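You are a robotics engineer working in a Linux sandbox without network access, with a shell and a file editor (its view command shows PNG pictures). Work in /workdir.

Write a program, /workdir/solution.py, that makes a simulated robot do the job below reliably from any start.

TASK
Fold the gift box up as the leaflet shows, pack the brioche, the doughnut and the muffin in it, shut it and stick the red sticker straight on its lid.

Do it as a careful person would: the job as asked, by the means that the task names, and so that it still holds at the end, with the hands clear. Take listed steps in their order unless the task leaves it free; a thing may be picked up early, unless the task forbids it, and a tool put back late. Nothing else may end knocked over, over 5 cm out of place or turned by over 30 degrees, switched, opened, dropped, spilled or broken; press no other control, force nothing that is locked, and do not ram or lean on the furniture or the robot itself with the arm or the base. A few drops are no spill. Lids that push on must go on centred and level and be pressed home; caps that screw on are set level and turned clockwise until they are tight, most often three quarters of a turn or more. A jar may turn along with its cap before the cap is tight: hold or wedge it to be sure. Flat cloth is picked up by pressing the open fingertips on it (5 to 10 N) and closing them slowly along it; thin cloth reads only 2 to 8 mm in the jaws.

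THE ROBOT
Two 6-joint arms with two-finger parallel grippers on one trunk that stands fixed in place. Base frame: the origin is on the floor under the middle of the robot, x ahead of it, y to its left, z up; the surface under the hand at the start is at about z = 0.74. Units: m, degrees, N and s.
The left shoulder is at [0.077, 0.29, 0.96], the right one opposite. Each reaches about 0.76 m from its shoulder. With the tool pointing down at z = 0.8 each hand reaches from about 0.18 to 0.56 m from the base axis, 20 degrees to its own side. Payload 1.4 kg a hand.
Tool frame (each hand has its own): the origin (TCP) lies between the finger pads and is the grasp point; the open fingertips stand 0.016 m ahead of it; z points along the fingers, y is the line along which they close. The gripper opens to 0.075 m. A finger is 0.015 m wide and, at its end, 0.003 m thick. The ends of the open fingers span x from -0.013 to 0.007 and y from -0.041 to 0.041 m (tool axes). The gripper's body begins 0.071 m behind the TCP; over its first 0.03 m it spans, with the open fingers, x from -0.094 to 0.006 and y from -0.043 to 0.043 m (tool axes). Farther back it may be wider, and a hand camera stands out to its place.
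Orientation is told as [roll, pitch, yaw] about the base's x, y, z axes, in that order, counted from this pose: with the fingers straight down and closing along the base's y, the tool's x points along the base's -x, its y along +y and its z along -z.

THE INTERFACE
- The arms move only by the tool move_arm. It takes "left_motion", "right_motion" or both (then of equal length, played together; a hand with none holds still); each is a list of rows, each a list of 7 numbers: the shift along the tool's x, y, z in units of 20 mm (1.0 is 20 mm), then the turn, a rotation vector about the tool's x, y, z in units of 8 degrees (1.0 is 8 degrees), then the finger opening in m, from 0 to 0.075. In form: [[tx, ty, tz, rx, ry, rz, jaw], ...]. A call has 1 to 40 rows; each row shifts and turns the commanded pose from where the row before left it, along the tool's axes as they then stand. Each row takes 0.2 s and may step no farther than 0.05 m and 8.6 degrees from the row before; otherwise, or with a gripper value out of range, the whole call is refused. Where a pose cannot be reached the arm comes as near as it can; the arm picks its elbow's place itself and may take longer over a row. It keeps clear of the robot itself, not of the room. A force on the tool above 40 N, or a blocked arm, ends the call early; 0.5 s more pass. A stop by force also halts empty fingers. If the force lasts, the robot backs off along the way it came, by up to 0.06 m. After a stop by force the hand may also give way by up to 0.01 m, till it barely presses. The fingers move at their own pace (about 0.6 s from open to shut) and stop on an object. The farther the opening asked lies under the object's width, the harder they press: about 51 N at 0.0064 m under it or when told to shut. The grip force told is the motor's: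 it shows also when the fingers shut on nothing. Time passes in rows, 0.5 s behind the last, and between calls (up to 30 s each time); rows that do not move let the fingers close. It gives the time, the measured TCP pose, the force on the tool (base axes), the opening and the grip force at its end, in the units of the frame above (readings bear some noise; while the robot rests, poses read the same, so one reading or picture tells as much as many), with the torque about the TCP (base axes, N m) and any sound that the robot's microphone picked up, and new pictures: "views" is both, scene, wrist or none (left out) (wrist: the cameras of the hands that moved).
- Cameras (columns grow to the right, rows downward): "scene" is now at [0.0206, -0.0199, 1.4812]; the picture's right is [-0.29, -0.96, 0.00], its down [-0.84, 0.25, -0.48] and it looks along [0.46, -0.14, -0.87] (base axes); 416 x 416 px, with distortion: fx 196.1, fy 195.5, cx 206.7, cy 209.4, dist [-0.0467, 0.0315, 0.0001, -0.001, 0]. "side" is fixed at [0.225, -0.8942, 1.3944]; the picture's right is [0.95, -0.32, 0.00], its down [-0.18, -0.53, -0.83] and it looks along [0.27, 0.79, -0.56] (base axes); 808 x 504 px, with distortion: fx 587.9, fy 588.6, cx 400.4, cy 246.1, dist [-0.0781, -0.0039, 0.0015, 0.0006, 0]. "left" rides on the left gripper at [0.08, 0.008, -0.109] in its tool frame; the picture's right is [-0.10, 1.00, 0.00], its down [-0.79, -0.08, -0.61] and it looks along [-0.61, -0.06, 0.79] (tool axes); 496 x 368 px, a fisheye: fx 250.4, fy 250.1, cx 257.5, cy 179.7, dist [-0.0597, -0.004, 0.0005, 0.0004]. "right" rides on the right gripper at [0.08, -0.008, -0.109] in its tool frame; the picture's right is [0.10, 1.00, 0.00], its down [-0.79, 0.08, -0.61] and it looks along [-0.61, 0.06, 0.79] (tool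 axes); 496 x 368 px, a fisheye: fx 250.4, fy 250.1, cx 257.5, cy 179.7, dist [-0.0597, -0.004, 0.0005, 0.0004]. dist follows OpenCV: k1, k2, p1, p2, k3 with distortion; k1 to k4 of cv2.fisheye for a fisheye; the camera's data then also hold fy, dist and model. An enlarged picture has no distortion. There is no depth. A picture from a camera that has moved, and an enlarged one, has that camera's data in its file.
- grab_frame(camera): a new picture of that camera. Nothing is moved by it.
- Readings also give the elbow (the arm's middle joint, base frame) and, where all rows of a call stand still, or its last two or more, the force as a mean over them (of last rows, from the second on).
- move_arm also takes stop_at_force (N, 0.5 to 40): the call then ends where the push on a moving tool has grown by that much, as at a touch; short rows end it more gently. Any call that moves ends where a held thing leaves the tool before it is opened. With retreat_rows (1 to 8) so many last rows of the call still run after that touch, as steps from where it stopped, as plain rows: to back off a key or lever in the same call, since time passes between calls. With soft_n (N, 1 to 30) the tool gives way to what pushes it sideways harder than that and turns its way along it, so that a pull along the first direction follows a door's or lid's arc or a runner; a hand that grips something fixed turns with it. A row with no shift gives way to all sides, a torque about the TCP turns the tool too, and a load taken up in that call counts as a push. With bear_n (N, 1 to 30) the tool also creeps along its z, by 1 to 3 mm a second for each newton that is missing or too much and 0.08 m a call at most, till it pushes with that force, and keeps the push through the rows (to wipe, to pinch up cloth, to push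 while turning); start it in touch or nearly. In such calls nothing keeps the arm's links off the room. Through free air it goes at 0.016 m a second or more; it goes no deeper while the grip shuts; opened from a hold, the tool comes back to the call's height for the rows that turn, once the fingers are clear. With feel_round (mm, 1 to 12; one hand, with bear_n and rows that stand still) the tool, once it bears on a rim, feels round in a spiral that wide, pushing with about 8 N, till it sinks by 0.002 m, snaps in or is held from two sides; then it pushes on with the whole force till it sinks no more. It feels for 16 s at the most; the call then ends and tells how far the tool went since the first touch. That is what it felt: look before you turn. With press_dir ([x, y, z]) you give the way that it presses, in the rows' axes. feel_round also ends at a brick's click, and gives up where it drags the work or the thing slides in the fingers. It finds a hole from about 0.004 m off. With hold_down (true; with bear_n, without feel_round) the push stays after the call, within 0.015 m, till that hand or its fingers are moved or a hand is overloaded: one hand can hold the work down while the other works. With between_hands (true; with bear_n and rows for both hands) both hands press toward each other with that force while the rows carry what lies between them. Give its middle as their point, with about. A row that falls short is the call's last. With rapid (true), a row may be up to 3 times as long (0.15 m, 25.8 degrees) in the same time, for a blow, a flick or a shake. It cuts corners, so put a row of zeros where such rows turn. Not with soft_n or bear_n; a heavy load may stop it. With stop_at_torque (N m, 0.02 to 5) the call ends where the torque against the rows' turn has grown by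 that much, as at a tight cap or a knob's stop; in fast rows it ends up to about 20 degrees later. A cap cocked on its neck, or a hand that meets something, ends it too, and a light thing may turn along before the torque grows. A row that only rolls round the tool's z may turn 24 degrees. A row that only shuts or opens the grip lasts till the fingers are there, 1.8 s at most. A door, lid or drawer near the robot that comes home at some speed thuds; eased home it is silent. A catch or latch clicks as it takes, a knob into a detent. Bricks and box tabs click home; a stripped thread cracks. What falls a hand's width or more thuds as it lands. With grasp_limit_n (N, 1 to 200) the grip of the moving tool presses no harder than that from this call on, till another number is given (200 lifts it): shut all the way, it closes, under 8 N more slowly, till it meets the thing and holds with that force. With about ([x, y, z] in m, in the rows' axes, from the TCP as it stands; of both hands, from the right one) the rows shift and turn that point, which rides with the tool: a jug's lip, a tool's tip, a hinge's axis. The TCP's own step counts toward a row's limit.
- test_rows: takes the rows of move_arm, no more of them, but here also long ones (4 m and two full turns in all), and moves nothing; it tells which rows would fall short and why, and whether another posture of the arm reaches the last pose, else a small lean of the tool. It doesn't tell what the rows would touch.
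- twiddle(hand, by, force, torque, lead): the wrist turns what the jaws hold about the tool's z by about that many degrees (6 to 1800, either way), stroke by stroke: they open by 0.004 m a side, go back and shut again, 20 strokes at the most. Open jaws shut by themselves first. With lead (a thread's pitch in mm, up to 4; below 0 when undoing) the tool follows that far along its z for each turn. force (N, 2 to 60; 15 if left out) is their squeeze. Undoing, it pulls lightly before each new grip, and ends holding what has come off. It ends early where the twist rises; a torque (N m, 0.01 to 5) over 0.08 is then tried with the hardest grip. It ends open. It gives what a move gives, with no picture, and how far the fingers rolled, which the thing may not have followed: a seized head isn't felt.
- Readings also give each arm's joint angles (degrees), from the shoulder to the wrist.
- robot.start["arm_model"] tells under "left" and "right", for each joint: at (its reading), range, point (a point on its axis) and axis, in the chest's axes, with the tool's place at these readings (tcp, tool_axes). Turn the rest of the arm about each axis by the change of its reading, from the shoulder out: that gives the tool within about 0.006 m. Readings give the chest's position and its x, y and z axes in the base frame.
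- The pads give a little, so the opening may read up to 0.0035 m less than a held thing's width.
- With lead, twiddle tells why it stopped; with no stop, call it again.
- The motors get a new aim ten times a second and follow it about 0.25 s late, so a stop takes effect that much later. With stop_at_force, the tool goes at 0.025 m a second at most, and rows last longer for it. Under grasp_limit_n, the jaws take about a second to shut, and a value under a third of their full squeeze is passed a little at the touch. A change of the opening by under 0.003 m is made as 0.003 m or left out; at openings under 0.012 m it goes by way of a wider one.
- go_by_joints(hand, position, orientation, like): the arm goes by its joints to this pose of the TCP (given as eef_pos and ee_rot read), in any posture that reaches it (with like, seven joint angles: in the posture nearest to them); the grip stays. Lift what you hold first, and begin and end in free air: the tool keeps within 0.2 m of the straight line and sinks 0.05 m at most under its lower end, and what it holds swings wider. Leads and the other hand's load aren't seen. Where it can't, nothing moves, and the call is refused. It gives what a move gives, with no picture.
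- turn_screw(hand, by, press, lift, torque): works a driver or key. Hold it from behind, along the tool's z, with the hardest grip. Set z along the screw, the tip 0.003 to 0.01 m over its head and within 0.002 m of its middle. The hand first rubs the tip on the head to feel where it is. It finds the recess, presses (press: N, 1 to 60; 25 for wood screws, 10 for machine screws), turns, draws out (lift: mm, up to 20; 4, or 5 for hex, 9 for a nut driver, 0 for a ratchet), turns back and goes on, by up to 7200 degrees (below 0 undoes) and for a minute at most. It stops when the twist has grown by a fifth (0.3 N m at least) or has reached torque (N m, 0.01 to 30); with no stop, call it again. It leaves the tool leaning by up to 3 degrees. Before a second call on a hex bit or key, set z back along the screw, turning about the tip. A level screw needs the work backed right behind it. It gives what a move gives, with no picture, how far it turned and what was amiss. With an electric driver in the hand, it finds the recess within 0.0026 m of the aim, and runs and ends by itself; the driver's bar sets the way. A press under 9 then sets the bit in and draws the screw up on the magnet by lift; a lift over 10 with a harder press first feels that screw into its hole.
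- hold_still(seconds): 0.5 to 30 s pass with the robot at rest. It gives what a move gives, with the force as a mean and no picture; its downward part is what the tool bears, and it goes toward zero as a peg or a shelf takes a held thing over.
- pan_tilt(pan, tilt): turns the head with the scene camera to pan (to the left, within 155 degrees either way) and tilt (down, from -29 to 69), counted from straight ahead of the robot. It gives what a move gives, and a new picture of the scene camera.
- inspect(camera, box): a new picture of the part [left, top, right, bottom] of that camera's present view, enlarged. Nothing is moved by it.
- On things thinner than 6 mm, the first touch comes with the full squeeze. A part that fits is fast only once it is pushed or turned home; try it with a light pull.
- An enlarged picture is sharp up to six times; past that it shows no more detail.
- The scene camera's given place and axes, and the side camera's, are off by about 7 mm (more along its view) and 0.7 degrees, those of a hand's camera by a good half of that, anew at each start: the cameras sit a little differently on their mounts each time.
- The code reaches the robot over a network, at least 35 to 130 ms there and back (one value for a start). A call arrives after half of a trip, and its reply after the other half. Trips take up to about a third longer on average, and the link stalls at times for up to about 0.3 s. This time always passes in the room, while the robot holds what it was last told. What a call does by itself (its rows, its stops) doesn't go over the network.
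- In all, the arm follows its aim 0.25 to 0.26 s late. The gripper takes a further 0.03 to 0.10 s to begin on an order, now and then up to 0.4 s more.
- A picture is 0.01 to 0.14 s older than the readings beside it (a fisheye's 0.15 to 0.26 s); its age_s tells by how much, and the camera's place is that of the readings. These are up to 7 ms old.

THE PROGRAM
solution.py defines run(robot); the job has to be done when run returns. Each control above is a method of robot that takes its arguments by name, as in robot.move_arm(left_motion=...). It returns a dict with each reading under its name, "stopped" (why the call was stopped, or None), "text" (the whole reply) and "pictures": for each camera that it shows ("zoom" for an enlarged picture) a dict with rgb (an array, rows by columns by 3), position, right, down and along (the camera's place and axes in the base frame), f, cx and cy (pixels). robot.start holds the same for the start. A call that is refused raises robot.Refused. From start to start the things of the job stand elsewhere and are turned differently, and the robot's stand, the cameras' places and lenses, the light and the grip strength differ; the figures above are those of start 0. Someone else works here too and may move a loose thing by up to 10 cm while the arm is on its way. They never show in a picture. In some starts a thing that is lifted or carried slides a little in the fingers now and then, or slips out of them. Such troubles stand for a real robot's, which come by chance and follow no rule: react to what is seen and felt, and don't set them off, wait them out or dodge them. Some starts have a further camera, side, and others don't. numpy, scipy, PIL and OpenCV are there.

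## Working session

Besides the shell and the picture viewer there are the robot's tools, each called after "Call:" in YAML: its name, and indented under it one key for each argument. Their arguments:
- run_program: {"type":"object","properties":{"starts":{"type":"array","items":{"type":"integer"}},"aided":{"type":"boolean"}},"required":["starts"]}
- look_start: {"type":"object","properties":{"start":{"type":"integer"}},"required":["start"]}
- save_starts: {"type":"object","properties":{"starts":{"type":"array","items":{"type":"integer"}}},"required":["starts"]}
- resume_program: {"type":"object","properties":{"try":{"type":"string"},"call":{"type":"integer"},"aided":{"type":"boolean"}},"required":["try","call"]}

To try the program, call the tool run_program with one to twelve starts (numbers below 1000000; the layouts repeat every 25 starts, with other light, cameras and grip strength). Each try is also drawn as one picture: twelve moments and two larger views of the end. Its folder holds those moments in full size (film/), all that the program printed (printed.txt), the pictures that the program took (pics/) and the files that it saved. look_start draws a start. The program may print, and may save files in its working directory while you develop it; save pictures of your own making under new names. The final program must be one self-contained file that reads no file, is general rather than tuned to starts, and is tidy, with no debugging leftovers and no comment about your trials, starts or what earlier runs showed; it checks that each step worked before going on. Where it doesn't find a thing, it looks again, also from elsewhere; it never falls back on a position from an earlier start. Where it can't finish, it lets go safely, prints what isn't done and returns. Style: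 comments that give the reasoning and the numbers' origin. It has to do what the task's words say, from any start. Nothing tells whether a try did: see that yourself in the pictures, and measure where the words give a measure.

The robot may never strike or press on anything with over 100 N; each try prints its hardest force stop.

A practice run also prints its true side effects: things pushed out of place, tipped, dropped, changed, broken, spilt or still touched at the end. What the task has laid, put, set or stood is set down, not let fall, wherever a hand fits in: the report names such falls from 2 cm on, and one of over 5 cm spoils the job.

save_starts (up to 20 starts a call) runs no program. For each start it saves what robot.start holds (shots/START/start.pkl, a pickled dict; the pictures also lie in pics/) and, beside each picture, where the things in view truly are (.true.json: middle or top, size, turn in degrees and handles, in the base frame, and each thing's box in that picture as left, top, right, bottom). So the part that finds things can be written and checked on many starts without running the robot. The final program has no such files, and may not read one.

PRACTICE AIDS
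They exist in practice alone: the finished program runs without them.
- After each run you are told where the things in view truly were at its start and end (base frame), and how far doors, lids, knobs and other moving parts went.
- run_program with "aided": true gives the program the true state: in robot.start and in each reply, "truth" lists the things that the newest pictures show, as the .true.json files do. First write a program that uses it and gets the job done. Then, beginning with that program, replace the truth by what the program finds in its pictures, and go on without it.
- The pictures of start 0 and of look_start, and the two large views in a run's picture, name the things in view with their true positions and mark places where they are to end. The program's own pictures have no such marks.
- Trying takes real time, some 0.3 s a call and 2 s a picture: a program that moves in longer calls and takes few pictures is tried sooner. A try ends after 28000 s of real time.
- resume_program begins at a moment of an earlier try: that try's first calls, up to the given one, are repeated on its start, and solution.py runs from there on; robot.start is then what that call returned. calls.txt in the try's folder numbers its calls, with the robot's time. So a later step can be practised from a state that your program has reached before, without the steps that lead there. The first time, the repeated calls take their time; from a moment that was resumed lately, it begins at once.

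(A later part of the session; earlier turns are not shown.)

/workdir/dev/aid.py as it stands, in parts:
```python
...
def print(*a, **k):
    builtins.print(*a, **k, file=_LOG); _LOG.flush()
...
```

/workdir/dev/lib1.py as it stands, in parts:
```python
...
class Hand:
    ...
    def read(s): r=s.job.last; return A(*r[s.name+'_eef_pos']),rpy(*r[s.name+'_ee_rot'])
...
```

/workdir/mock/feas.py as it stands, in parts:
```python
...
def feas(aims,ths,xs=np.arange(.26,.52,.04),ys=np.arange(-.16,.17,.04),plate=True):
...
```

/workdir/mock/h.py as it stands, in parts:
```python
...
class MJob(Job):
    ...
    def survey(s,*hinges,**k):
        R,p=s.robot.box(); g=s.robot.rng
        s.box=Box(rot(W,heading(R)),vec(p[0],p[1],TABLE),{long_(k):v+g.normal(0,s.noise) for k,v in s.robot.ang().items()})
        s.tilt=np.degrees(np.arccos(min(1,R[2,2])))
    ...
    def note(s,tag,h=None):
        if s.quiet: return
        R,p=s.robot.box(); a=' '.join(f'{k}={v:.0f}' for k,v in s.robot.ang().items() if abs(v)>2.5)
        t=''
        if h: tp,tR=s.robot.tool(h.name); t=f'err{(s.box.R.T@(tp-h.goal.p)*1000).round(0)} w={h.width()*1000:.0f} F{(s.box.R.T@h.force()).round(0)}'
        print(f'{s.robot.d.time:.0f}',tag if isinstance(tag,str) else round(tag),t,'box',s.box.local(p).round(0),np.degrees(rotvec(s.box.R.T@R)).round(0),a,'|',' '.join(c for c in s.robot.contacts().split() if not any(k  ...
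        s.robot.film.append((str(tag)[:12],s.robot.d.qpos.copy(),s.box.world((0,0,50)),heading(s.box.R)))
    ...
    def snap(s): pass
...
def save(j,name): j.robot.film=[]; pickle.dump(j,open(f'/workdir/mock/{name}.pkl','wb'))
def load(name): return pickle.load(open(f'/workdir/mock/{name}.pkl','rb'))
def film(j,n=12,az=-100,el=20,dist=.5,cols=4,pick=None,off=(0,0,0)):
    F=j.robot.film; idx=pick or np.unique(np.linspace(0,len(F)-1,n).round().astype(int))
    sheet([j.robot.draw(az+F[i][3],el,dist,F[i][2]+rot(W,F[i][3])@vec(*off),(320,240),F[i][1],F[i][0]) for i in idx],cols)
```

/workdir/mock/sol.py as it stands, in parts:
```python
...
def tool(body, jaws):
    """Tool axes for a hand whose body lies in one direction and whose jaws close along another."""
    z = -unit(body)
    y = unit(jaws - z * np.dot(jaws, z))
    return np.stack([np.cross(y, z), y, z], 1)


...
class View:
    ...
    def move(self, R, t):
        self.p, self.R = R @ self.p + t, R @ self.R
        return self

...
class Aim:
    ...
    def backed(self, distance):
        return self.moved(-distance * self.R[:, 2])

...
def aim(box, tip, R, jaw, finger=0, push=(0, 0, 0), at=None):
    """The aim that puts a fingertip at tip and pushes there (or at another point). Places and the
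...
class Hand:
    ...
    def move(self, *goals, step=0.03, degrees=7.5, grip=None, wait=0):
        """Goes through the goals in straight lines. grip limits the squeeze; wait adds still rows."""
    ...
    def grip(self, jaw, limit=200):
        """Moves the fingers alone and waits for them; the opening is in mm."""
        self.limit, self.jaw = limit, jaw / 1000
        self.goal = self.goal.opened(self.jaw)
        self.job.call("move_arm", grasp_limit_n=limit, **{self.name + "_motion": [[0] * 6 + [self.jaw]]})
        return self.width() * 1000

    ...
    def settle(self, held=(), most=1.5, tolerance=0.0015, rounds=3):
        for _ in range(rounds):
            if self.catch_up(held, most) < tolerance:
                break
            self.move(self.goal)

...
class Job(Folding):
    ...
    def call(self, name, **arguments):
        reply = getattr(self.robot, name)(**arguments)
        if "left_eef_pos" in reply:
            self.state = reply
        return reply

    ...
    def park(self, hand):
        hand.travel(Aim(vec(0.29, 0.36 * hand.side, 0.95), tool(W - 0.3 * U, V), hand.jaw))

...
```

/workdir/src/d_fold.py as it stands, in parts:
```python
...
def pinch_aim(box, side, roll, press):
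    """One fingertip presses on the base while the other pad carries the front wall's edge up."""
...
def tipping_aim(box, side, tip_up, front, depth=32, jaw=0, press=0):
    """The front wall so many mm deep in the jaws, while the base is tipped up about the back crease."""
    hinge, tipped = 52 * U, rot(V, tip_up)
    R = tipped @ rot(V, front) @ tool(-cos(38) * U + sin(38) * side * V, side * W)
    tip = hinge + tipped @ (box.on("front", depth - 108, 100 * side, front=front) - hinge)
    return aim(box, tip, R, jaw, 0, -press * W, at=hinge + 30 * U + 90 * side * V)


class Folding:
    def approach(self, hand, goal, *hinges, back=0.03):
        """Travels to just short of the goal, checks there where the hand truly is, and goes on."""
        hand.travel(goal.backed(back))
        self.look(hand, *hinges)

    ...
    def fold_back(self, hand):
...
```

```bash
cd /workdir && cat src/c_hand.py src/d_fold.py src/e_job.py
```

```text
# ---------------------------------------------------------------- moving a hand

class Aim:
    """A true pose of the TCP, the opening, and the force and torque that the hand is to exert."""

    def __init__(self, p, R, jaw, wrench=np.zeros(6)):
        self.p, self.R, self.jaw, self.wrench = p, R, jaw, wrench

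    def moved(self, shift):
        return Aim(self.p + shift, self.R, self.jaw)

    def backed(self, distance):
        return self.moved(-distance * self.R[:, 2])

    def opened(self, jaw):
        return Aim(self.p, self.R, jaw, self.wrench)


def fingertip(jaw, finger):
    """The end of the +y or -y finger's inner face (0: midway), in the tool's axes."""
    return vec(0.001, finger * jaw / 2, 0.016)


def aim(box, tip, R, jaw, finger=0, push=(0, 0, 0), at=None):
    """The aim that puts a fingertip at tip and pushes there (or at another point). Places and the
    opening are in mm, the push in N, all in the box's axes."""
    R, force = box.R @ R, box.R @ np.asarray(push, float)
    p = box.world(tip) - R @ fingertip(jaw / 1000, finger)
    lever = box.world(tip if at is None else at) - p
    return Aim(p, R, jaw / 1000, np.r_[force, np.cross(lever, force)])


def between(p0, R0, p1, R1, step, degrees):
    """Evenly spaced poses from the first (left out) to the second."""
    swing = rotvec(R0.T @ R1)
    count = int(max(np.linalg.norm(p1 - p0) / step, np.degrees(np.linalg.norm(swing)) / degrees)) + 1
    return [(p0 + (p1 - p0) * k, R0 @ turn(swing * k)) for k in np.arange(1, count + 1) / count]


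class Hand:
    """One arm. It makes up for the soft joints and for the gap between reading and truth."""

    def __init__(self, job, side):
        self.job, self.side = job, side
        self.name = SIDE_NAME[side][1:]
        self.command = self.reading()
        self.jaw = float(np.clip(self.width(), 0, 0.075))
        self.limit = 200
        self.lag = np.zeros(6)
        # What the camera has shown of the reading's error: six joint offsets, then a shift and turn.
        self.error = np.zeros(12)
        self.doubt = np.diag(np.r_[[0.02] * 6, [0.006] * 3, [0.012] * 3]**2)
        self.mount = np.eye(3), np.zeros(3)
        self.goal = Aim(*self.pose(), self.jaw)

    def value(self, key):
        return self.job.state[f"{self.name}_{key}"]

    def reading(self):
        R = Rotation.from_euler("xyz", self.value("ee_rot"), degrees=True).as_matrix()
        return vec(*self.value("eef_pos")), R @ np.diag([-1, 1, -1])

    def q(self):
        return np.delete(self.value("joint angles"), 2)

    def width(self):
        return self.value("gripper_width")

    def force(self):
        return vec(*self.value("contact_force"))

    def error_map(self, q):
        return np.hstack([jacobian(self.side, q), np.eye(6)])

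    def pose(self):
        p, R = self.reading()
        twist = self.error_map(self.q()) @ self.error
        return p + twist[:3], turn(twist[3:]) @ R

    def tip(self, finger=0):
        """Where a fingertip is, in mm in the box's axes."""
        p, R = self.pose()
        return self.job.box.local(p + R @ fingertip(self.width(), finger))

    def joints_for(self, goal):
        """The joint readings at which the tool is truly at the goal."""
        q = joints(self.side, goal.p, goal.R)
        for _ in range(2):
            if np.isnan(q).any():
                break
            twist = self.error_map(q) @ self.error
            q = joints(self.side, goal.p - twist[:3], turn(-twist[3:]) @ goal.R)
        if joint_margin(q) < -8:
            raise Trouble(f"the {self.name} hand cannot reach")
        return q

    def command_for(self, goal):
        q = self.joints_for(goal)
        spring = jacobian(self.side, q).T @ goal.wrench / JOINT_STIFFNESS
        q = q + np.degrees(spring) + self.lag
        return forward(self.side, np.clip(q, JOINT_RANGE[:, 0] - [0, 0, 6, 0, 0, 0], JOINT_RANGE[:, 1]))[:2]

    def move(self, *goals, step=0.03, degrees=7.5, grip=None, wait=0):
        """Goes through the goals in straight lines. grip limits the squeeze; wait adds still rows."""
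        rows = []
        p, R = self.command
        jaw = self.jaw
        for goal in goals:
            poses = between(p, R, *self.command_for(goal), step, degrees)
            for (p1, R1), opening in zip(poses, np.linspace(jaw, goal.jaw, len(poses) + 1)[1:]):
                row = np.r_[(p1 - p) @ R / 0.02, np.degrees(rotvec(R.T @ R1)) / 8, np.clip(opening, 0, 0.075)]
                rows.append((row.tolist(), (p1, R1)))
                p, R = p1, R1
            jaw = goal.jaw
        rows += [([0] * 6 + rows[-1][0][6:], (p, R))] * wait
        self.limit = grip or self.limit
        self.goal = goals[-1]
        for start in range(0, len(rows), 40):
            part = rows[start:start + 40]
            reply = self.job.call("move_arm", grasp_limit_n=self.limit,
                                  **{self.name + "_motion": [row for row, _ in part]})
            self.command, self.jaw = part[-1][1], part[-1][0][6]
            if reply["stopped"] or "out of reach" in reply["text"]:
                # After a call that ended early, the next rows count from where the hand is.
                self.command, self.lag = self.reading(), np.zeros(6)
                self.goal = Aim(*self.pose(), self.jaw)
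                raise Trouble(f"the {self.name} hand stopped: {reply['stopped'] or 'out of reach'}")

    def grip(self, jaw, limit=200):
        """Moves the fingers alone and waits for them; the opening is in mm."""
        self.limit, self.jaw = limit, jaw / 1000
        self.goal = self.goal.opened(self.jaw)
        self.job.call("move_arm", grasp_limit_n=limit, **{self.name + "_motion": [[0] * 6 + [self.jaw]]})
        return self.width() * 1000

    def catch_up(self, held=(), most=1.5):
        """Adds to the coming commands what friction or a load keeps the joints from doing, up to
        so many degrees. What lies along a held direction is left alone. Returns the miss."""
        p, R = self.pose()
        miss = self.goal.p - p
        for direction in held:
            miss = miss - direction * (direction @ miss)
        change = np.linalg.solve(jacobian(self.side, self.q()), np.r_[miss, rotvec(self.goal.R @ R.T)])
        self.lag = np.clip(self.lag + np.degrees(change), -most, most)
        return np.linalg.norm(miss)

    def settle(self, held=(), most=1.5, tolerance=0.0015, rounds=3):
        for _ in range(rounds):
            if self.catch_up(held, most) < tolerance:
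                break
            self.move(self.goal)

    def travel(self, goal):
        """Goes by the joints to a goal in free air, by a detour where something is in the way."""
        self.lag = np.zeros(6)
        start, end = joints(self.side, *self.pose()), joints(self.side, goal.p, goal.R)
        if joint_margin(end) < -8:
            raise Trouble(f"the {self.name} hand cannot reach")
        start = self.q() if np.isnan(start).any() else start
        room, jaw = self.job.room(self), max(self.jaw, goal.jaw)

        def path(*stops):
            legs = []
            for a, b in zip(stops, stops[1:]):
                legs.append(np.linspace(a, b, int(np.abs(b - a).max() / 4) + 2)[1:])
            return np.vstack(legs)

        def risk(q):
            # Whatever is nearer than 25 mm counts, the more the nearer.
            return np.sum(np.maximum(0.025 - room.clearance(self.side, q, jaw), 0)**2) * 1e4

        def via(q, shift):
            p, R, _ = forward(self.side, q)
            return joints(self.side, p + shift, R)

        best = path(start, end)
        cost = risk(best) + 0.05 * len(best)
        if risk(best) > 0.3:
            shifts = [vec(x, self.side * y, z) for x in (0, -0.07) for y in (0, 0.08) for z in (0, 0.05, 0.11)]
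            starts, ends = [[v for v in (via(q, s) for s in shifts) if joint_margin(v) > -5] for q in (start, end)]
            for a in starts:
                for b in ends:
                    detour = path(start, a, b, end)
                    if 0.05 * len(detour) < cost and (total := risk(detour) + 0.05 * len(detour)) < cost:
                        best, cost = detour, total
        # Rows are thinned out to the longest that the robot takes, with some reserve.
        goals, last = [], self.pose()
        for p, R in zip(*forward(self.side, best)[:2]):
            if np.linalg.norm(p - last[0]) > 0.025 or np.linalg.norm(rotvec(last[1].T @ R)) > 0.07:
                goals.append(Aim(p, R, goal.jaw))
                last = p, R
        self.move(*goals, goal, step=0.048, degrees=8.4)


class Room:
    """What a hand must keep clear of: the table, the robot's own plate, and points on things."""

    def __init__(self, points, balls=None):
        self.tree, self.balls = cKDTree(points), balls

    def clearance(self, side, q, jaw, table=True):
        centres, radii = arm_balls(side, q, jaw)
        centres = np.nan_to_num(centres)
        gap = self.tree.query(centres, distance_upper_bound=0.08)[0]
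        if table:
            gap = np.minimum(gap, centres[..., 2] - TABLE)
        # The plate under the shoulders ends at x = 0.15 and lies between z = 0.845 and 0.90.
        outside = np.abs(centres - vec(0, 0, 0.872)) - vec(0.15, 0.42, 0.028)
        gap = np.minimum(gap, np.linalg.norm(np.maximum(outside, 0), axis=-1))
        if self.balls is not None:
            others, sizes = self.balls
            apart = np.linalg.norm(centres[..., None, :] - others, axis=-1) - sizes
            gap = np.minimum(gap, apart.min(-1))
        return (gap - radii).min(-1)


# ---------------------------------------------------------------- the moves, as aims in the box's axes

def pinch_aim(box, side, roll, press):
    """One fingertip presses on the base while the other pad carries the front wall's edge up."""
    now = box.angles["front"]
    inner = 70 - 56.2 * cos(now)
    # The edge keeps its place on the pad, since the pad's friction is far above the wall's slope.
    angle = roll + np.degrees(np.arcsin(min(0.95, sin(now) + inner / 56.2 * sin(roll))))
    jaw = inner * cos(roll) + 56.2 * cos(angle - roll)
    R = tool(sin(roll) * U + cos(roll) * W, side * U)
    return aim(box, (inner - 52, 60 * side, 1.5), R, jaw, side, -press * W)


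def tipping_aim(box, side, tip_up, front, depth=32, jaw=0, press=0):
    """The front wall so many mm deep in the jaws, while the base is tipped up about the back crease."""
    hinge, tipped = 52 * U, rot(V, tip_up)
    R = tipped @ rot(V, front) @ tool(-cos(38) * U + sin(38) * side * V, side * W)
    tip = hinge + tipped @ (box.on("front", depth - 108, 100 * side, front=front) - hinge)
    return aim(box, tip, R, jaw, 0, -press * W, at=hinge + 30 * U + 90 * side * V)


class Folding:
    def approach(self, hand, goal, *hinges, back=0.03):
        """Travels to just short of the goal, checks there where the hand truly is, and goes on."""
        hand.travel(goal.backed(back))
        self.look(hand, *hinges)

    def lift_front(self, hand):
        box, side = self.box, hand.side
        flat = box.angles["front"] < 4
        closed = pinch_aim(box, side, 0, 0)
        start = closed.moved(-0.0025 * box.R[:, 0]).opened(0.075)
        self.approach(hand, start)
        hand.move(start.backed(0.008))
        hand.settle()
        self.look(hand)
        tips = box.local(start.p) - 16 * W
        hand.move(aim(box, tips, box.R.T @ start.R, 75, 0, -24 * W, at=tips + (15 if flat else 33) * U), step=0.01)
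        hand.grip(0, 9)
        self.note("shut", hand)
        hand.move(*[pinch_aim(box, side, roll, 22).opened(0) for roll in np.linspace(0, 20 if flat else 36, 7)[1:]], step=0.01)
        self.note("rolled", hand)
        if not flat:
            self.call("hold_still", seconds=2)
        hand.grip(75)
        hand.move(Aim(hand.goal.p, hand.goal.R, 0.075), hand.goal.moved(0.05 * W - 0.02 * box.R[:, 0]))

    def slide(self, hand, target, spot=(20, 0), jaws=V):
        box = self.box
        press = lambda at, force: aim(at, (*spot, 1.5), tool(W, jaws), 75, 0, -force * W)
        self.approach(hand, press(box, 0))
        hand.move(press(box, 0), press(box, 9), step=0.01)
        p, R = hand.pose()
        start = press(box, 0)
        for at_p, at_R in between(box.p, box.R, target.p, target.R, 0.06, 20):
            hand.move(press(Box(at_R, at_p), 9), step=0.012, degrees=4)
            hand.catch_up([W], 5)
        hand.settle([W], 5, 0.003)
        hand.lag = np.zeros(6)
        hand.move(press(target, 0), press(target, 0).moved(0.04 * W), step=0.015)

    def fold_back(self, hand):
        box, side = self.box, hand.side
        at = lambda *args, **more: tipping_aim(box, side, *args, **more)
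        start = at(0, 70, jaw=60)
        self.approach(hand, start, back=0.05)
        hand.move(start)
        hand.settle()
        hand.grip(0)
        self.note("grasped", hand)
        hand.move(at(10, 80), at(30, 85, press=1), at(50, 90, press=2))
        self.note("first", hand)
        self.call("hold_still", seconds=3)
        hand.move(at(35, 70), at(20, 52))
        hand.settle()
        hand.grip(50)
        self.note("open", hand)
        self.snap()
        hand.move(at(20, 52, 74, 50), step=0.015)
        hand.settle()
        self.note("deep", hand)
        hand.grip(0, 12)
        self.note("shut", hand)
        hand.move(at(45, 27, 74), at(72, 0, 74), step=0.015)
        hand.grip(0)
        self.note("gripped", hand)
        hand.move(at(95, 0, 74, press=6), at(120, 0, 74, press=6), at(147, 0, 74, press=6))
        self.note("147", hand)
        hand.settle([W], 5, 0.004, 1)
        self.call("hold_still", seconds=6)
        self.note("held", hand)
        self.snap()
        hand.lag = np.zeros(6)
        hand.move(at(120, 0, 74, press=4), at(90, 0, 74, press=1))
        self.note("90", hand)
        hand.grip(60)
        self.note("open", hand)
        self.snap()
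        hand.move(at(88, 15, 32, 60), step=0.015)
        hand.grip(0)
        self.note("shallow", hand)
        hand.move(at(60, 30), at(30, 60), at(0, 88, press=3))
        hand.settle([W])
        self.note("down", hand)


# ---------------------------------------------------------------- the job

class Job(Folding):
    def __init__(self, robot):
        self.robot, self.state = robot, robot.start
        self.hands = {side: Hand(self, side) for side in (1, -1)}
        self.box, self.pastries, self.feeder = None, [], None

    def call(self, name, **arguments):
        reply = getattr(self.robot, name)(**arguments)
        if "left_eef_pos" in reply:
            self.state = reply
        return reply

    def balls(self):
        """Both arms as balls, a little smaller than for keeping clear, to tell what they hide."""
        arms = [arm_balls(side, joints(side, *hand.pose()), hand.width()) for side, hand in self.hands.items()]
        return np.vstack([centres for centres, _ in arms]), np.hstack([radii for _, radii in arms])

    def hand_view(self, hand, crop=None):
        """A picture of the hand's camera, in the tool's axes."""
        if crop is None:
            view = View(self.call("grab_frame", camera=hand.name)["pictures"][hand.name])
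        else:
            view = View(self.call("inspect", camera=hand.name, box=[int(n) for n in crop])["pictures"]["zoom"])
        p, R = hand.reading()
        return view.move(R.T, -R.T @ p)

    def calibrate(self, hand):
        """Finds from the open fingertips, dark over the bright card, how the camera sits on the hand."""
        # The corner of each fingertip that stands out in the picture, in the tool's axes.
        tips = np.array([(0.0055, k * (hand.width() / 2 + 0.0015), 0.016) for k in (-1, 1)])
        column, row = self.hand_view(hand).project(tips.mean(0))
        view = self.hand_view(hand, (column - 100, row - 74, column + 100, row + 74))
        grey = cv2.GaussianBlur(view.rgb.max(2).astype(np.float32), (0, 0), 0.8)
        size, found = int(0.016 * view.focal[0] / 0.15), []
        for column, row in np.round(view.project(tips)).astype(int):
            left, top = max(0, column - size), max(0, row - size)
            patch = grey[top:row + int(1.5 * size), left:column + size]
            bright, dark = np.percentile(patch[:size // 3], 30), np.percentile(patch[-size // 2:], 15)
            finger = (patch < min((bright + dark) / 2, 1.5 * dark + 15)).astype(np.uint8)
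            _, labels, stats, _ = cv2.connectedComponentsWithStats(finger)
            rows, columns = np.nonzero(labels == 1 + np.argmax(stats[1:, 4]))
            found.append((left + columns[rows < rows.min() + size / 14].mean(), top + rows.min() - 0.5))
        rays, gap = view.rays(found), tips[1] - tips[0]
        normal = unit(np.cross(*rays))
        seen_gap = unit(gap - normal * (gap @ normal)) * np.linalg.norm(gap)
        depth = np.linalg.lstsq(np.c_[-rays[0], rays[1]], seen_gap, rcond=None)[0][0]
        R = turn(np.cross(unit(seen_gap), unit(gap)))
        hand.mount = R, tips[0] - R @ (view.p + depth * rays[0])

    def look(self, hand, *hinges):
        """Corrects where the hand is thought to be, and some hinges, by a picture of the box."""
        p, R = hand.pose()
        view = self.hand_view(hand).move(*hand.mount).move(R, p)
        H = hand.error_map(hand.q())
        doubt = hand.doubt + np.diag(np.r_[[0] * 6, [0.004] * 3, [0.01] * 3]**2)
        before = H @ doubt @ H.T
        spreads = {name: 10 if name in hinges else 2 for name in HINGES}
        box, twist, after, share = fit_box(view, self.box, self.balls(), p, before, spreads)
        self.debug_look(hand, view, box, twist, after, share)
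        if share < 0.3:
            raise Trouble(f"the {hand.name} camera does not find the box")
        gain = doubt @ H.T @ np.linalg.inv(before)
        hand.error = hand.error - gain @ twist
        hand.doubt = doubt - gain @ (before - after[:6, :6]) @ gain.T
        self.box.angles.update({name: box.angles[name] for name in hinges})

    def room(self, hand):
        other = self.hands[-hand.side]
        return Room(np.vstack([self.box.surface(), self.obstacles()]), arm_balls(other.side, other.q(), other.jaw))

    def park(self, hand):
        hand.travel(Aim(vec(0.29, 0.36 * hand.side, 0.95), tool(W - 0.3 * U, V), hand.jaw))

    def obstacles(self):
        return np.zeros((0, 3))
```

```bash
cd /workdir && cat dev/aid.py dev/mk.sh dev/lg.sh mock/h.py mock/t1.py mock/t2.py mock/feas.py
```

```text
# ================================================================ development aids
import builtins, pickle, traceback
np.set_printoptions(precision=1, suppress=True, linewidth=200)
_LOG = open('log.txt', 'w')
def print(*a, **k):
    builtins.print(*a, **k, file=_LOG); _LOG.flush()
TRUE = {'front': 'front wall', 'back': 'back wall', 'lid': 'lid', 'tuck': 'tuck flap'}
for _s in ('left', 'right'):
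    for _k, _n in dict(front_ear='front ear', back_ear='back ear', inner='inner wall', outer='outer wall', top='wall top', wing='lid wing').items():
        TRUE[f'{_k}_{_s}'] = f'{_s} {_n}'
def brief(angles, least=2.5):
    return ' '.join(f"{k.replace('_left','L').replace('_right','R').replace('front_ear','fe').replace('back_ear','be')}={v:.0f}" for k, v in angles.items() if abs(v) > least)
class Aided(Job):
    def __init__(self, robot):
        self.true, self.things, self.count, self.rec = {}, {}, 0, []
        super().__init__(robot); self.absorb(robot.start)
    def absorb(self, reply):
        for t in reply.get('truth', []): self.things[t['name']] = t
        self.true = {k: self.things['gift box ' + n]['now'] for k, n in TRUE.items() if 'gift box ' + n in self.things}
    def call(self, name, **k):
        r = super().call(name, **k); self.absorb(r); self.count += 1
        if r.get('stopped') or 'out of reach' in r['text'] or 'sound' in r['text'].lower():
            print('   !!', [l[:150] for l in r['text'].split('\n') if not l.startswith(('left_', 'right_', 'chest', 'head', 'clock', 'left joints', 'right joints', 'stops so far', 'truth'))][:3])
        return r
    def true_box(self):
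        t = self.things['gift box']
        return Box(rot(W, t['yaw'] + 90), vec(*t['centre'][:2], TABLE), self.true)
    def survey(self, *a, **k):
        self.box = self.true_box()
    def note(self, tag, h=None):
        t = self.things.get('gift box'); s = ''
        if h: s = f'err{(self.box.R.T @ (h.pose()[0] - h.goal.p) * 1000).round(0)} w={h.width() * 1000:.1f} F{(self.box.R.T @ h.force()).round(0)}'
        if t: s += f" box{self.box.local(vec(*t['centre'])).round(0)} {wrap(t['yaw'] + 90 - heading(self.box.R)):.0f} t{t['tilt']:.0f}"
        print(f"#{self.count} {self.state['clock']:.0f}", tag if isinstance(tag, str) else round(tag), s, brief(self.true))
    def keep(self, kind, view, **k):
        self.rec.append(dict(kind=kind, count=self.count, data=view.data, p=view.p, R=view.R, balls=self.balls(), box=(self.box.R, self.box.p, dict(self.box.angles)), true=dict(self.true), tbox=self.things.get('gift box'), **k))
        pickle.dump(self.rec, open('rec.pkl', 'wb'))
    def debug_look(self, hand, view, box, twist, after, share):
        self.keep(hand.name, view, tcp=hand.pose()[0])
        print(f'   look {hand.name} share {share:.2f} d', -twist[:3] * 1000, -np.degrees(twist[3:]), 'sd', np.sqrt(np.diag(after)[:3]) * 1000, brief({k: box.angles[k] - self.true.get(k, 0) for k in HINGES}, 3))
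    def snap(self, half=0.27):
        if not hasattr(self, 'wide'): self.wide = View(self.call('pan_tilt', pan=0, tilt=64)['pictures']['scene'])
        P = self.box.world((50, 0, 30)); c, r = self.wide.project(P); d = half * self.wide.focal[0] / np.linalg.norm(P - self.wide.p)
        self.keep('scene', View(self.call('inspect', camera='scene', box=[int(c - d), int(r - d), int(c + d), int(r + d)])['pictures']['zoom']))
    def side(self, half=0.25):
        if 'side' not in self.robot.start['pictures']: return
        v = View(self.robot.start['pictures']['side']); P = self.box.world((20, 0, 50)); c, r = v.project(P); d = half * v.focal[0] / np.linalg.norm(P - v.p)
        self.call('inspect', camera='side', box=[int(max(0, c - d)), int(max(0, r - .62 * d)), int(min(807, c + d)), int(min(503, r + .62 * d))])
    def start_up(self):
        self.survey()
        for s, h in self.hands.items():
            self.park(self.hands[-s])
            h.travel(aim(self.box, (-10, 15 * s, 95), self.box.R.T @ tool(W - .2 * U, V), 75)); self.calibrate(h); self.look(h)
def run(robot):
    j = Aided(robot)
    try: experiment(j, j.hands[1], j.hands[-1])
    except Exception: print(traceback.format_exc()[-600:]); j.note('X')
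#!/bin/bash
cd /workdir; cat src/[a-z]_*.py dev/aid.py "$@" > solution.py; python3 -m py_compile solution.py
#!/bin/bash
cd /workdir; d=$(ls -d runs/* | tail -${1:-1} | head -1); echo $d; cut -c1-${2:-200} $d/log.txt
"""harness: builds the solution module and replaces perception by the stand-in's truth"""
import sys,glob,pickle,time,importlib,os
sys.path.insert(0,'/workdir/mock'); os.environ['OMP_NUM_THREADS']='1'
open('/workdir/mock/sol.py','w').write(''.join(open(f).read() for f in sorted(glob.glob('/workdir/src/[a-z]_*.py'))))
from sol import *
import sol
from sim import Sim,sheet
np.set_printoptions(precision=1,suppress=True,linewidth=200)
def long_(n):
    for a,b in(('fear','front_ear'),('bear','back_ear')): n=n.replace(a,b)
    return n[:-1]+{'L':'_left','R':'_right'}[n[-1]] if n[-1] in'LR' else n
class MJob(Job):
    quiet=False; noise=1.0; shots=[]; view=dict(az=-100,el=20,dist=.5)
    def survey(s,*hinges,**k):
        R,p=s.robot.box(); g=s.robot.rng
        s.box=Box(rot(W,heading(R)),vec(p[0],p[1],TABLE),{long_(k):v+g.normal(0,s.noise) for k,v in s.robot.ang().items()})
        s.tilt=np.degrees(np.arccos(min(1,R[2,2])))
    def look(s,h,*hinges,**k):
        g=s.robot.rng; R,p=s.robot.box(); tp,tR=s.robot.tool(h.name); E=s.box.R@R.T
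        tp,tR=s.box.p+E@(tp-p)+g.normal(0,.001*s.noise,3),turn(g.normal(0,.006*s.noise,3))@E@tR; hp,hR=h.pose()
        H=h.error_map(h.q()); h.doubt[6:,6:]+=np.diag(np.r_[[.004]*3,[.01]*3]**2)
        K=h.doubt@H.T@np.linalg.inv(H@h.doubt@H.T+np.diag(np.r_[[.0005]*3,[.003]*3]**2))
        h.error=h.error+K@np.r_[tp-hp,rotvec(tR@hR.T)]; h.doubt=h.doubt-K@H@h.doubt
        a={long_(k):v for k,v in s.robot.ang().items()}
        for n in hinges: s.box.angles[n]=a[n]+g.normal(0,s.noise)
    def note(s,tag,h=None):
        if s.quiet: return
        R,p=s.robot.box(); a=' '.join(f'{k}={v:.0f}' for k,v in s.robot.ang().items() if abs(v)>2.5)
        t=''
        if h: tp,tR=s.robot.tool(h.name); t=f'err{(s.box.R.T@(tp-h.goal.p)*1000).round(0)} w={h.width()*1000:.0f} F{(s.box.R.T@h.force()).round(0)}'
        print(f'{s.robot.d.time:.0f}',tag if isinstance(tag,str) else round(tag),t,'box',s.box.local(p).round(0),np.degrees(rotvec(s.box.R.T@R)).round(0),a,'|',' '.join(c for c in s.robot.contacts().split() if not any(k in c for k in s.skip))[:s.nc])
        s.robot.film.append((str(tag)[:12],s.robot.d.qpos.copy(),s.box.world((0,0,50)),heading(s.box.R)))
    nc=90; skip=('pad',)
    def snap(s): pass
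    def side(s): pass
def new(n=21,seed=0,**k):
    j=MJob(Sim(n,seed,**k)); j.survey(); return j
def save(j,name): j.robot.film=[]; pickle.dump(j,open(f'/workdir/mock/{name}.pkl','wb'))
def load(name): return pickle.load(open(f'/workdir/mock/{name}.pkl','rb'))
def film(j,n=12,az=-100,el=20,dist=.5,cols=4,pick=None,off=(0,0,0)):
    F=j.robot.film; idx=pick or np.unique(np.linspace(0,len(F)-1,n).round().astype(int))
    sheet([j.robot.draw(az+F[i][3],el,dist,F[i][2]+rot(W,F[i][3])@vec(*off),(320,240),F[i][1],F[i][0]) for i in idx],cols)
from h import *
j=new(21,box=(0.38,-0.06,30),edge=0.2); L,R=j.hands[1],j.hands[-1]
try:
    j.park(R)
    for k in range(6):
        if j.box.angles['front']>30: break
        j.lift_front(L); j.note('rest'); j.survey()
    save(j,'s1')
    j.fold_back(L); j.note('rest'); j.survey()
except Trouble as e: print(e); j.note('X')
film(j)
from h import *
j=load('s1'); L,R=j.hands[1],j.hands[-1]; j.nc=80
try:
    j.fold_back(L); j.note('rest'); j.survey()
except Trouble as e: print(e); j.note('X')
film(j,8,pick=[0,2,3,4,5,6,7,8])
from h import *
O=Box(np.eye(3),vec(0,0,TABLE))
def feas(aims,ths,xs=np.arange(.26,.52,.04),ys=np.arange(-.16,.17,.04),plate=True):
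    for th in ths:
        print('theta',th,' y:',' '.join('%5.2f'%y for y in ys))
        for x in xs:
            row=[]
            for y in ys:
                B=rot(W,th); m=[]
                for side,a in aims:
                    q=joints(side,B@a.p+vec(x,y,0),B@a.R); mm=float(joint_margin(q))
                    if plate and mm>-99:
                        c,r=arm_balls(side,q,a.jaw); o=np.abs(c-vec(0,0,.872))-vec(.15,.42,.028)
                        if (np.linalg.norm(np.maximum(o,0),axis=-1)-r).min()<.005: mm=-50
                    m.append(mm)
                k=int(np.argmin(m)); row.append('%3d%s'%(m[k],chr(97+k)+' ') if m[k]>0 else '  .'+(chr(97+k) if m[k]!=-50 else chr(65+k))+' ')
            print('   x=%.2f    '%x,' '.join(row))
if __name__=='__main__':
    aims=[(1,pinch_aim(O,1,-37,0,0,0,75)),(1,pinch_aim(O,1,-37,100,32,0)),(1,tipping_aim(O,1,0,65)),(1,tipping_aim(O,1,75,20)),(1,tipping_aim(O,1,150,0)),(-1,aim(O,(88,-95,1.5),tool(W-.2*V,-U),0))]
    feas(aims,(30,45,60,90))
```

View /workdir/start0/pics/000_side.png

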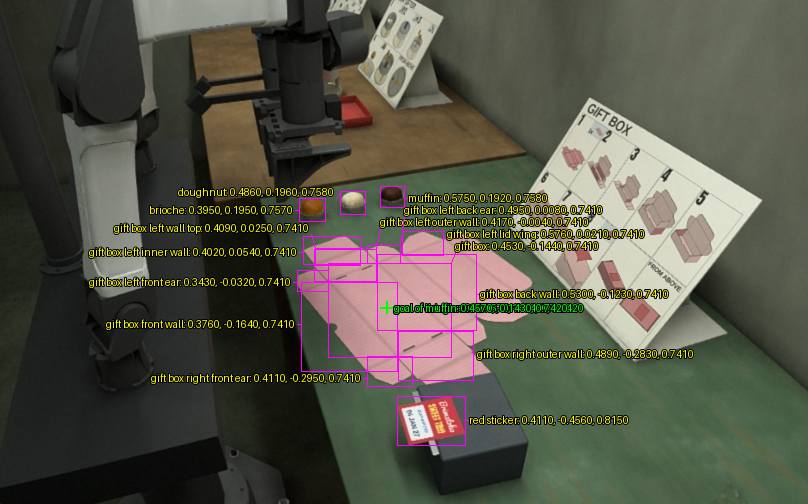

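```bash
cd /workdir && python3 - <<'E'
s=open('src/d_fold.py').read()
i=s.index('    def fold_back(self, hand):')
s=s[:i]+'''    def fold_back(self, hand):
        box, side, other = self.box, hand.side, self.hands[-hand.side]
        at = lambda *args, **more: tipping_aim(box, side, *args, **more)
        pin = lambda force: aim(box, (84, -98 * side, 1.5), tool(W - 0.35 * side * V, side * U), 0, 0, -force * W)
        self.approach(other, pin(0), back=0.04)
        other.move(pin(0).backed(0.006))
        other.settle()
        other.move(pin(0), pin(10), step=0.01)
        self.note("pin", other)
        start = at(0, 70, jaw=60)
        self.approach(hand, start, back=0.05)
        hand.move(start)
        hand.settle()
        hand.grip(0)
        self.note("grasped", hand)
        hand.move(*[at(k, 74 - k) for k in range(10, 71, 10)], step=0.015)
        hand.settle()
        self.note("first", hand)
        self.snap()
        hand.grip(14)
        self.note("open", hand)
        hand.move(at(70, 2, 74, 14), step=0.01)
        hand.settle()
        self.note("deep", hand)
        hand.grip(0)
        self.note("shut", hand)
        self.snap()
        other.move(pin(0), pin(0).backed(0.03), step=0.015)
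        self.park(other)
        hand.move(at(95, 0, 74, press=6), at(120, 0, 74, press=6), at(147, 0, 74, press=6))
        self.note("147", hand)
        hand.settle([W], 5, 0.004, 1)
        self.call("hold_still", seconds=6)
        self.note("held", hand)
        self.snap()
        hand.lag = np.zeros(6)
        hand.move(at(120, 0, 74, press=4), at(90, 0, 74, press=1))
        self.note("90", hand)
        hand.grip(60)
        self.note("open", hand)
        self.snap()
        hand.move(at(88, 15, 32, 60), step=0.015)
        hand.grip(0)
        self.note("shallow", hand)
        hand.move(at(60, 30), at(30, 60), at(0, 88, press=3))
        hand.settle([W])
        self.note("down", hand)
'''
open('src/d_fold.py','w').write(s)
E
cd mock && cat > t2.py <<'E'
from h import *
j=load('s1'); L,R=j.hands[1],j.hands[-1]; j.nc=80
try:
    j.fold_back(L); j.note('rest'); j.survey(); 
except Trouble as e: print(e); j.note('X')
film(j,8); save(j,'s2')
E
time python3 t1.py | head -12 | cut -c1-170; time python3 t2.py | cut -c1-220
```

```text
9 shut err[-0.  2. -1.] w=69 F[-0.  3. 25.] box [-2. -0. -0.] [-0. -0.  0.]  | Lfm0|table:24 base|Lfp0:23
11 rolled err[-3.  0. -0.] w=67 F[-3.  8. 24.] box [-2. -0. -0.] [-0. -0.  0.] front=25 | base|Lfp0:26 Lfm0|table:2
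14 rest  box [ 2. -1. -0.] [-0. -0. -0.] front=8 | base|Lfp0:13 leaflet|tuck:0
20 shut err[-0.  4. -1.] w=68 F[ 1. -3. 26.] box [-2. -0. -0.] [-0. -0.  0.] front=8 | base|Lfp0:29 Lfm0|table:17 leaflet|tuck:0
22 rolled err[-7.  3. -2.] w=53 F[-5.  9. 23.] box [ 4. -1. -0.] [-0. -0. -0.] front=45 | base|Lfp0:25 front|Lfp0:11 leaflet|tuck:1
27 rest  box [ 5. -1. -0.] [-0. -0. -0.] front=23 | base|Lfp0:26 front|Lfp0:12 leaflet|tuck:1
34 shut err[ 2.  1. -0.] w=69 F[-1.  8. 26.] box [ 0.  0. -0.] [-0. -0. -0.] front=24 | base|Lfp0:26 leaflet|tuck:0
37 rolled err[-6. -0. -1.] w=49 F[-6. 10. 23.] box [ 7. -1. -0.] [-0. -0. -0.] front=63 lid=4 | base|Lfp0:24 leaflet|tuck:2 front|Lfp0:2
41 rest  box [ 9. -1. -0.] [-0. -0. -0.] front=32 back=3 lid=4 | base|Lfp0:25 leaflet|tuck:1
48 pin err[-0. -2.  2.] w=-2 F[ 8. -4. 10.] box [-1.  0.  0.] [0. 0. 0.] front=32 lid=7 tuck=3 | back|Rfm0:7 back|Rfp0:3 leaflet|tuck:0
55 grasped err[ 1. -2.  1.] w=1 F[-0.  3.  3.] box [ 2.  2. -0.] [ 0.  0. -1.] front=68 lid=8 tuck=4 | back|Rfm0:11 back|Rfp0:6 leaflet|tuck:1
60 first err[-7. -1. -2.] w=1 F[-2.  2. -2.] box [31.  4. 47.] [ 0. 63. -1.] front=13 back=62 lid=8 tuck=4 | back|Rfm0:12 back|Rfp0:3 leaflet|tuck:1
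48 pin err[-0. -2.  2.] w=-2 F[ 8. -4. 10.] box [-1.  0.  0.] [0. 0. 0.] front=32 lid=7 tuck=3 | back|Rfm0:7 back|Rfp0:3 leaflet|tuck:0
55 grasped err[ 1. -2.  1.] w=1 F[-0.  3.  3.] box [ 2.  2. -0.] [ 0.  0. -1.] front=68 lid=8 tuck=4 | back|Rfm0:11 back|Rfp0:6 leaflet|tuck:1
60 first err[-7. -1. -2.] w=1 F[-2.  2. -2.] box [31.  4. 47.] [ 0. 63. -1.] front=13 back=62 lid=8 tuck=4 | back|Rfm0:12 back|Rfp0:3 leaflet|tuck:1
61 open err[ 2. -0.  0.] w=14 F[-2.  1. -2.] box [29.  6. 44.] [ 1. 56. -2.] front=41 back=55 lid=9 tuck=4 | back|Rfm0:11 leaflet|tuck:1
65 deep err[ 2. -0. -1.] w=14 F[-0.  0.  2.] box [45. 12. 31.] [  5.  35. -14.] front=38 back=35 lid=18 tuck=6 | back|Rfm0:14 leaflet|tuck:2
66 shut err[-17.  -2.  -6.] w=1 F[-3. -1.  2.] box [48. 17. 28.] [ 1. 32. -4.] front=41 back=32 lid=20 tuck=6 | front|Lfp2:47 front|Lfm2:42 front|Lfm1:42 back|Rfm0:22 front|Lfm0:16 leaflet|tuc
74 147 err[  9.   3. -31.] w=1 F[-11.   4.   4.] box [166.  28.   0.] [-0.  0. -4.] front=139 back=37 lid=13 topR=8 innerR=7 wingR=16 | front|Lfm1:32 front|Lfm0:29 front|Lfm2:24 fearR|outerR:21 back|Rfm0:14 innerR|le
81 held err[ -5.  -0. -25.] w=1 F[-9.  6.  7.] box [151.  27.   7.] [-1.  5. -3.] front=140 back=24 lid=29 tuck=7 wingR=18 | front|Lfp2:62 front|Lfm2:50 front|Lfm1:47 front|Lfm0:29 leaflet|lid:20 fearL|out
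83 90 err[ -7.   8. -10.] w=1 F[ 4. -4. -1.] box [94. 43. 34.] [ 5. 18.  1.] front=74 back=32 lid=16 wingR=6 | front|Lfm0:19 front|Lfp2:17 leaflet|lid:10 fearR|outerR:4 Llink3|wingL:3 leaflet
84 open err[-5.  5. -7.] w=60 F[ 4. -3. -0.] box [89. 44.  6.] [-0.  7.  1.] front=83 back=25 lid=10 wingR=6 | leaflet|tuck:0
87 shallow err[-4. -0. -3.] w=-2 F[-3.  2. -2.] box [89. 44.  6.] [-0.  7.  1.] front=83 back=25 lid=10 wingR=6 | 
91 down err[ -8.  16. -17.] w=-2 F[ 1. -1.  4.] box [89. 44.  6.] [-0.  7.  1.] front=83 back=25 lid=10 wingR=6 | 
91 rest  box [89. 44.  6.] [-0.  7.  1.] front=83 back=25 lid=10 wingR=6 | 
real	0m24.650s
user	0m24.280s
sys	0m0.184s

real	0m14.645s
user	0m14.540s
sys	0m0.088s
```

```bash
cd /workdir && sed -i 's/hand.grip(14)/hand.grip(5)/; s/at(70, 2, 74, 14)/at(70, 2, 74, 5)/' src/d_fold.py && cd mock && sed -i 's/edge=0.2)/edge=0.25)/' t1.py && time python3 t1.py | tail -13 | cut -c1-200
```

```text
48 pin err[-0. -2.  2.] w=-2 F[ 8. -4. 10.] box [0. 0. 0.] [0. 0. 0.] front=32 | back|Rfm0:7 back|Rfp0:3
55 grasped err[ 4. -4.  3.] w=1 F[0. 1. 2.] box [ 5.  2. -0.] [ 0.  0. -1.] front=68 | back|Rfm0:10 back|Rfp0:4
61 first err[-7. -2. -2.] w=1 F[-2. -0. -3.] box [34.  6. 46.] [ 0. 61. -0.] front=15 back=60 | back|Rfm0:14 back|Rfp0:2
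62 open err[-2.  1. -2.] w=6 F[-2. -0. -3.] box [35.  8. 46.] [ 3. 55. -3.] front=24 back=54 | back|Rfm0:15 bearR|outerR:2
66 deep err[-10.  12. -10.] w=7 F[-5.  3.  5.] box [43. 11. 21.] [  3.  24. -13.] front=51 back=23 | back|Rfm0:13 bearR|outerR:0
67 shut err[-19.   2.  -9.] w=1 F[-5.  2.  2.] box [46.  6. 22.] [ 1. 24. -6.] front=51 back=24 | back|Rfm0:10 front|Lfm1:7 front|Lfm0:4 leaflet|tuck:3
75 147 err[ 17.   4. -25.] w=1 F[-13.   4.   5.] box [173.  13.   1.] [-0.  0.  0.] front=139 back=34 lid=4 wingR=4 | back|Rfm0:9 leaflet|tuck:6 base|Rfm0:5 outerR|Rfm0:1 leaflet|wingR:1
82 held err[ -2.   5. -29.] w=1 F[-9.  4.  4.] box [154.  15.   1.] [-0.  1.  2.] front=147 back=29 lid=4 tuck=6 wingR=3 | fearL|outerL:2 fearR|outerR:2 leaflet|tuck:1 leaflet|wingR:1 Llink3|wingL:0 b
84 90 err[ -8.   8. -11.] w=1 F[ 4. -4. -1.] box [93. 17. 31.] [-1. 18.  0.] front=75 back=29 | fearL|outerL:4 base|fearL:1 base|fearR:1 leaflet|tuck:1 fearR|outerR:0
85 open err[-4.  4. -7.] w=60 F[ 4. -3. -0.] box [84. 18. 10.] [-0. 11.  1.] front=87 back=24 | leaflet|tuck:1
88 shallow err[-3. -1. -2.] w=-2 F[-4.  3. -1.] box [84. 18. 10.] [-0. 11.  1.] front=87 back=24 | 
92 down err[ -8.  16. -17.] w=-2 F[ 1. -1.  3.] box [84. 18. 10.] [-0. 11.  1.] front=87 back=24 | 
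92 rest  box [84. 18. 10.] [-0. 11.  1.] front=87 back=24 | 
real	0m26.929s
user	0m26.777s
sys	0m0.118s
```

```bash
cd /workdir && python3 - <<'E'
s=open('src/d_fold.py').read()
a=s.index("        hand.move(*[at(k, 74 - k)"); b=s.index("        other.move(pin(0), pin(0).backed(0.03)")
s=s[:a]+'''        hand.move(at(12, 66), at(28, 57), at(45, 46), at(62, 36), at(78, 26), step=0.015)
        hand.settle(most=3)
        self.call("hold_still", seconds=3)
        self.note("first", hand)
        self.snap()
        hand.lag = np.zeros(6)
        hand.move(at(60, 30), at(42, 33))
        hand.grip(75)
        self.note("open", hand)
        hand.move(at(55, 0, 74, 75), step=0.015)
        hand.settle()
        self.note("deep", hand)
        self.snap()
        hand.grip(0, 15)
        self.note("shut", hand)
        hand.move(at(70, 0, 74), grip=200)
        self.note("70", hand)
'''+s[b:]
s=s.replace("tool(W - 0.35 * side * V, side * U), 0, 0","tool(W - 0.5 * side * V, side * U), 0, 0")
open('src/d_fold.py','w').write(s)
E
cd mock; time python3 t2.py | cut -c1-200
```

```text
the right hand cannot reach
41 X  box [ 0.  0. -0.] [ 0. -0.  0.] front=32 | 
real	0m0.635s
user	0m0.496s
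sys	0m0.080s
```

```bash
cd /workdir/mock && cat > f2.py <<'E'
from feas import *
pin=aim(O,(84,-98,1.5),tool(W-0.5*V,U),0)
aims=[(1,pinch_aim(O,1,0,0)),(1,tipping_aim(O,1,0,70)),(1,tipping_aim(O,1,78,26)),(1,tipping_aim(O,1,55,0,74,75)),(-1,pin)]
print(pin.R[:,0])
feas(aims,(-30,-15,0,15,30),xs=np.arange(.30,.50,.03),ys=np.arange(-.12,.13,.04))
E
python3 f2.py
```

```text
[0.  0.9 0.4]
theta -30  y: -0.12 -0.08 -0.04  0.00  0.04  0.08  0.12
   x=0.30       .c    .e    .e    .e    .e    .e    .e 
   x=0.33       .c    .c    .e    .e    .e    .e    .e 
   x=0.36       .c    .c    .c    .c    .e    .e    .e 
   x=0.39       .c    .c    .c    .c    .c    .c    .c 
   x=0.42       .c    .c    .c    .c    .c    .c    .c 
   x=0.45       .c    .c    .c    .c    .c    .c    .c 
   x=0.48       .c    .c    .c    .c    .c    .c    .c 
theta -15  y: -0.12 -0.08 -0.04  0.00  0.04  0.08  0.12
   x=0.30      24e   14e    5e    .e    .e    .e    .e 
   x=0.33      19c   14e    5e    .e    .e    .e    .e 
   x=0.36       9c   11c    6e    .e    .e    .e    .e 
   x=0.39       .c    .c    1c    .e    .e    .e    .e 
   x=0.42       .c    .c    .c    .c    .c    .c    .c 
   x=0.45       .c    .c    .c    .c    .c    .c    .c 
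   x=0.48       .c    .c    .c    .c    .c    .c    .c 
theta 0  y: -0.12 -0.08 -0.04  0.00  0.04  0.08  0.12
   x=0.30       .B    .B    .B    .B    .B    .B    .B 
   x=0.33      31b   23b   16b   10b    6b    1e    .e 
   x=0.36      34e   27b   21e   14e    8e    2e    .e 
   x=0.39      31c   27e   21e   15e   10e    4e    .e 
   x=0.42      23c   23c   22c   16e   11e    6e    1e 
   x=0.45       .c   12c   13c   11c    8c    5c    0c 
   x=0.48       .c    .c    .c    .c    .c    .c    .c 
theta 15  y: -0.12 -0.08 -0.04  0.00  0.04  0.08  0.12
   x=0.30       .B    .B    .B    .B    .B    .B    .B 
   x=0.33       .B    .B    .B    .B    .B    .B    .B 
   x=0.36      34a   28b   20b   13b    7b    2b    .b 
   x=0.39      30a   32b   25b   18b   12b    8b    6b 
   x=0.42      23e   26e   28e   23b   18b    8e    .e 
   x=0.45       .e    .e    .e    .e    .e    .e    .e 
   x=0.48       .a    .e    .e    .e    .e    .e    .e 
theta 30  y: -0.12 -0.08 -0.04  0.00  0.04  0.08  0.12
   x=0.30       .A    .A    .A    .A    .A    .A    .A 
   x=0.33       .B    .B    .B    .B    .B    .B    .B 
   x=0.36       .B    .B    .B    .B    .B    .e    .e 
   x=0.39       7e    5e    .e    .e    .e    .e    .e 
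   x=0.42       .e    .e    .e    .e    .e    .e    .e 
   x=0.45       .a    .e    .e    .e    .e    .e    .e 
   x=0.48       .a    .e    .e    .e    .e    .e    .e 
```

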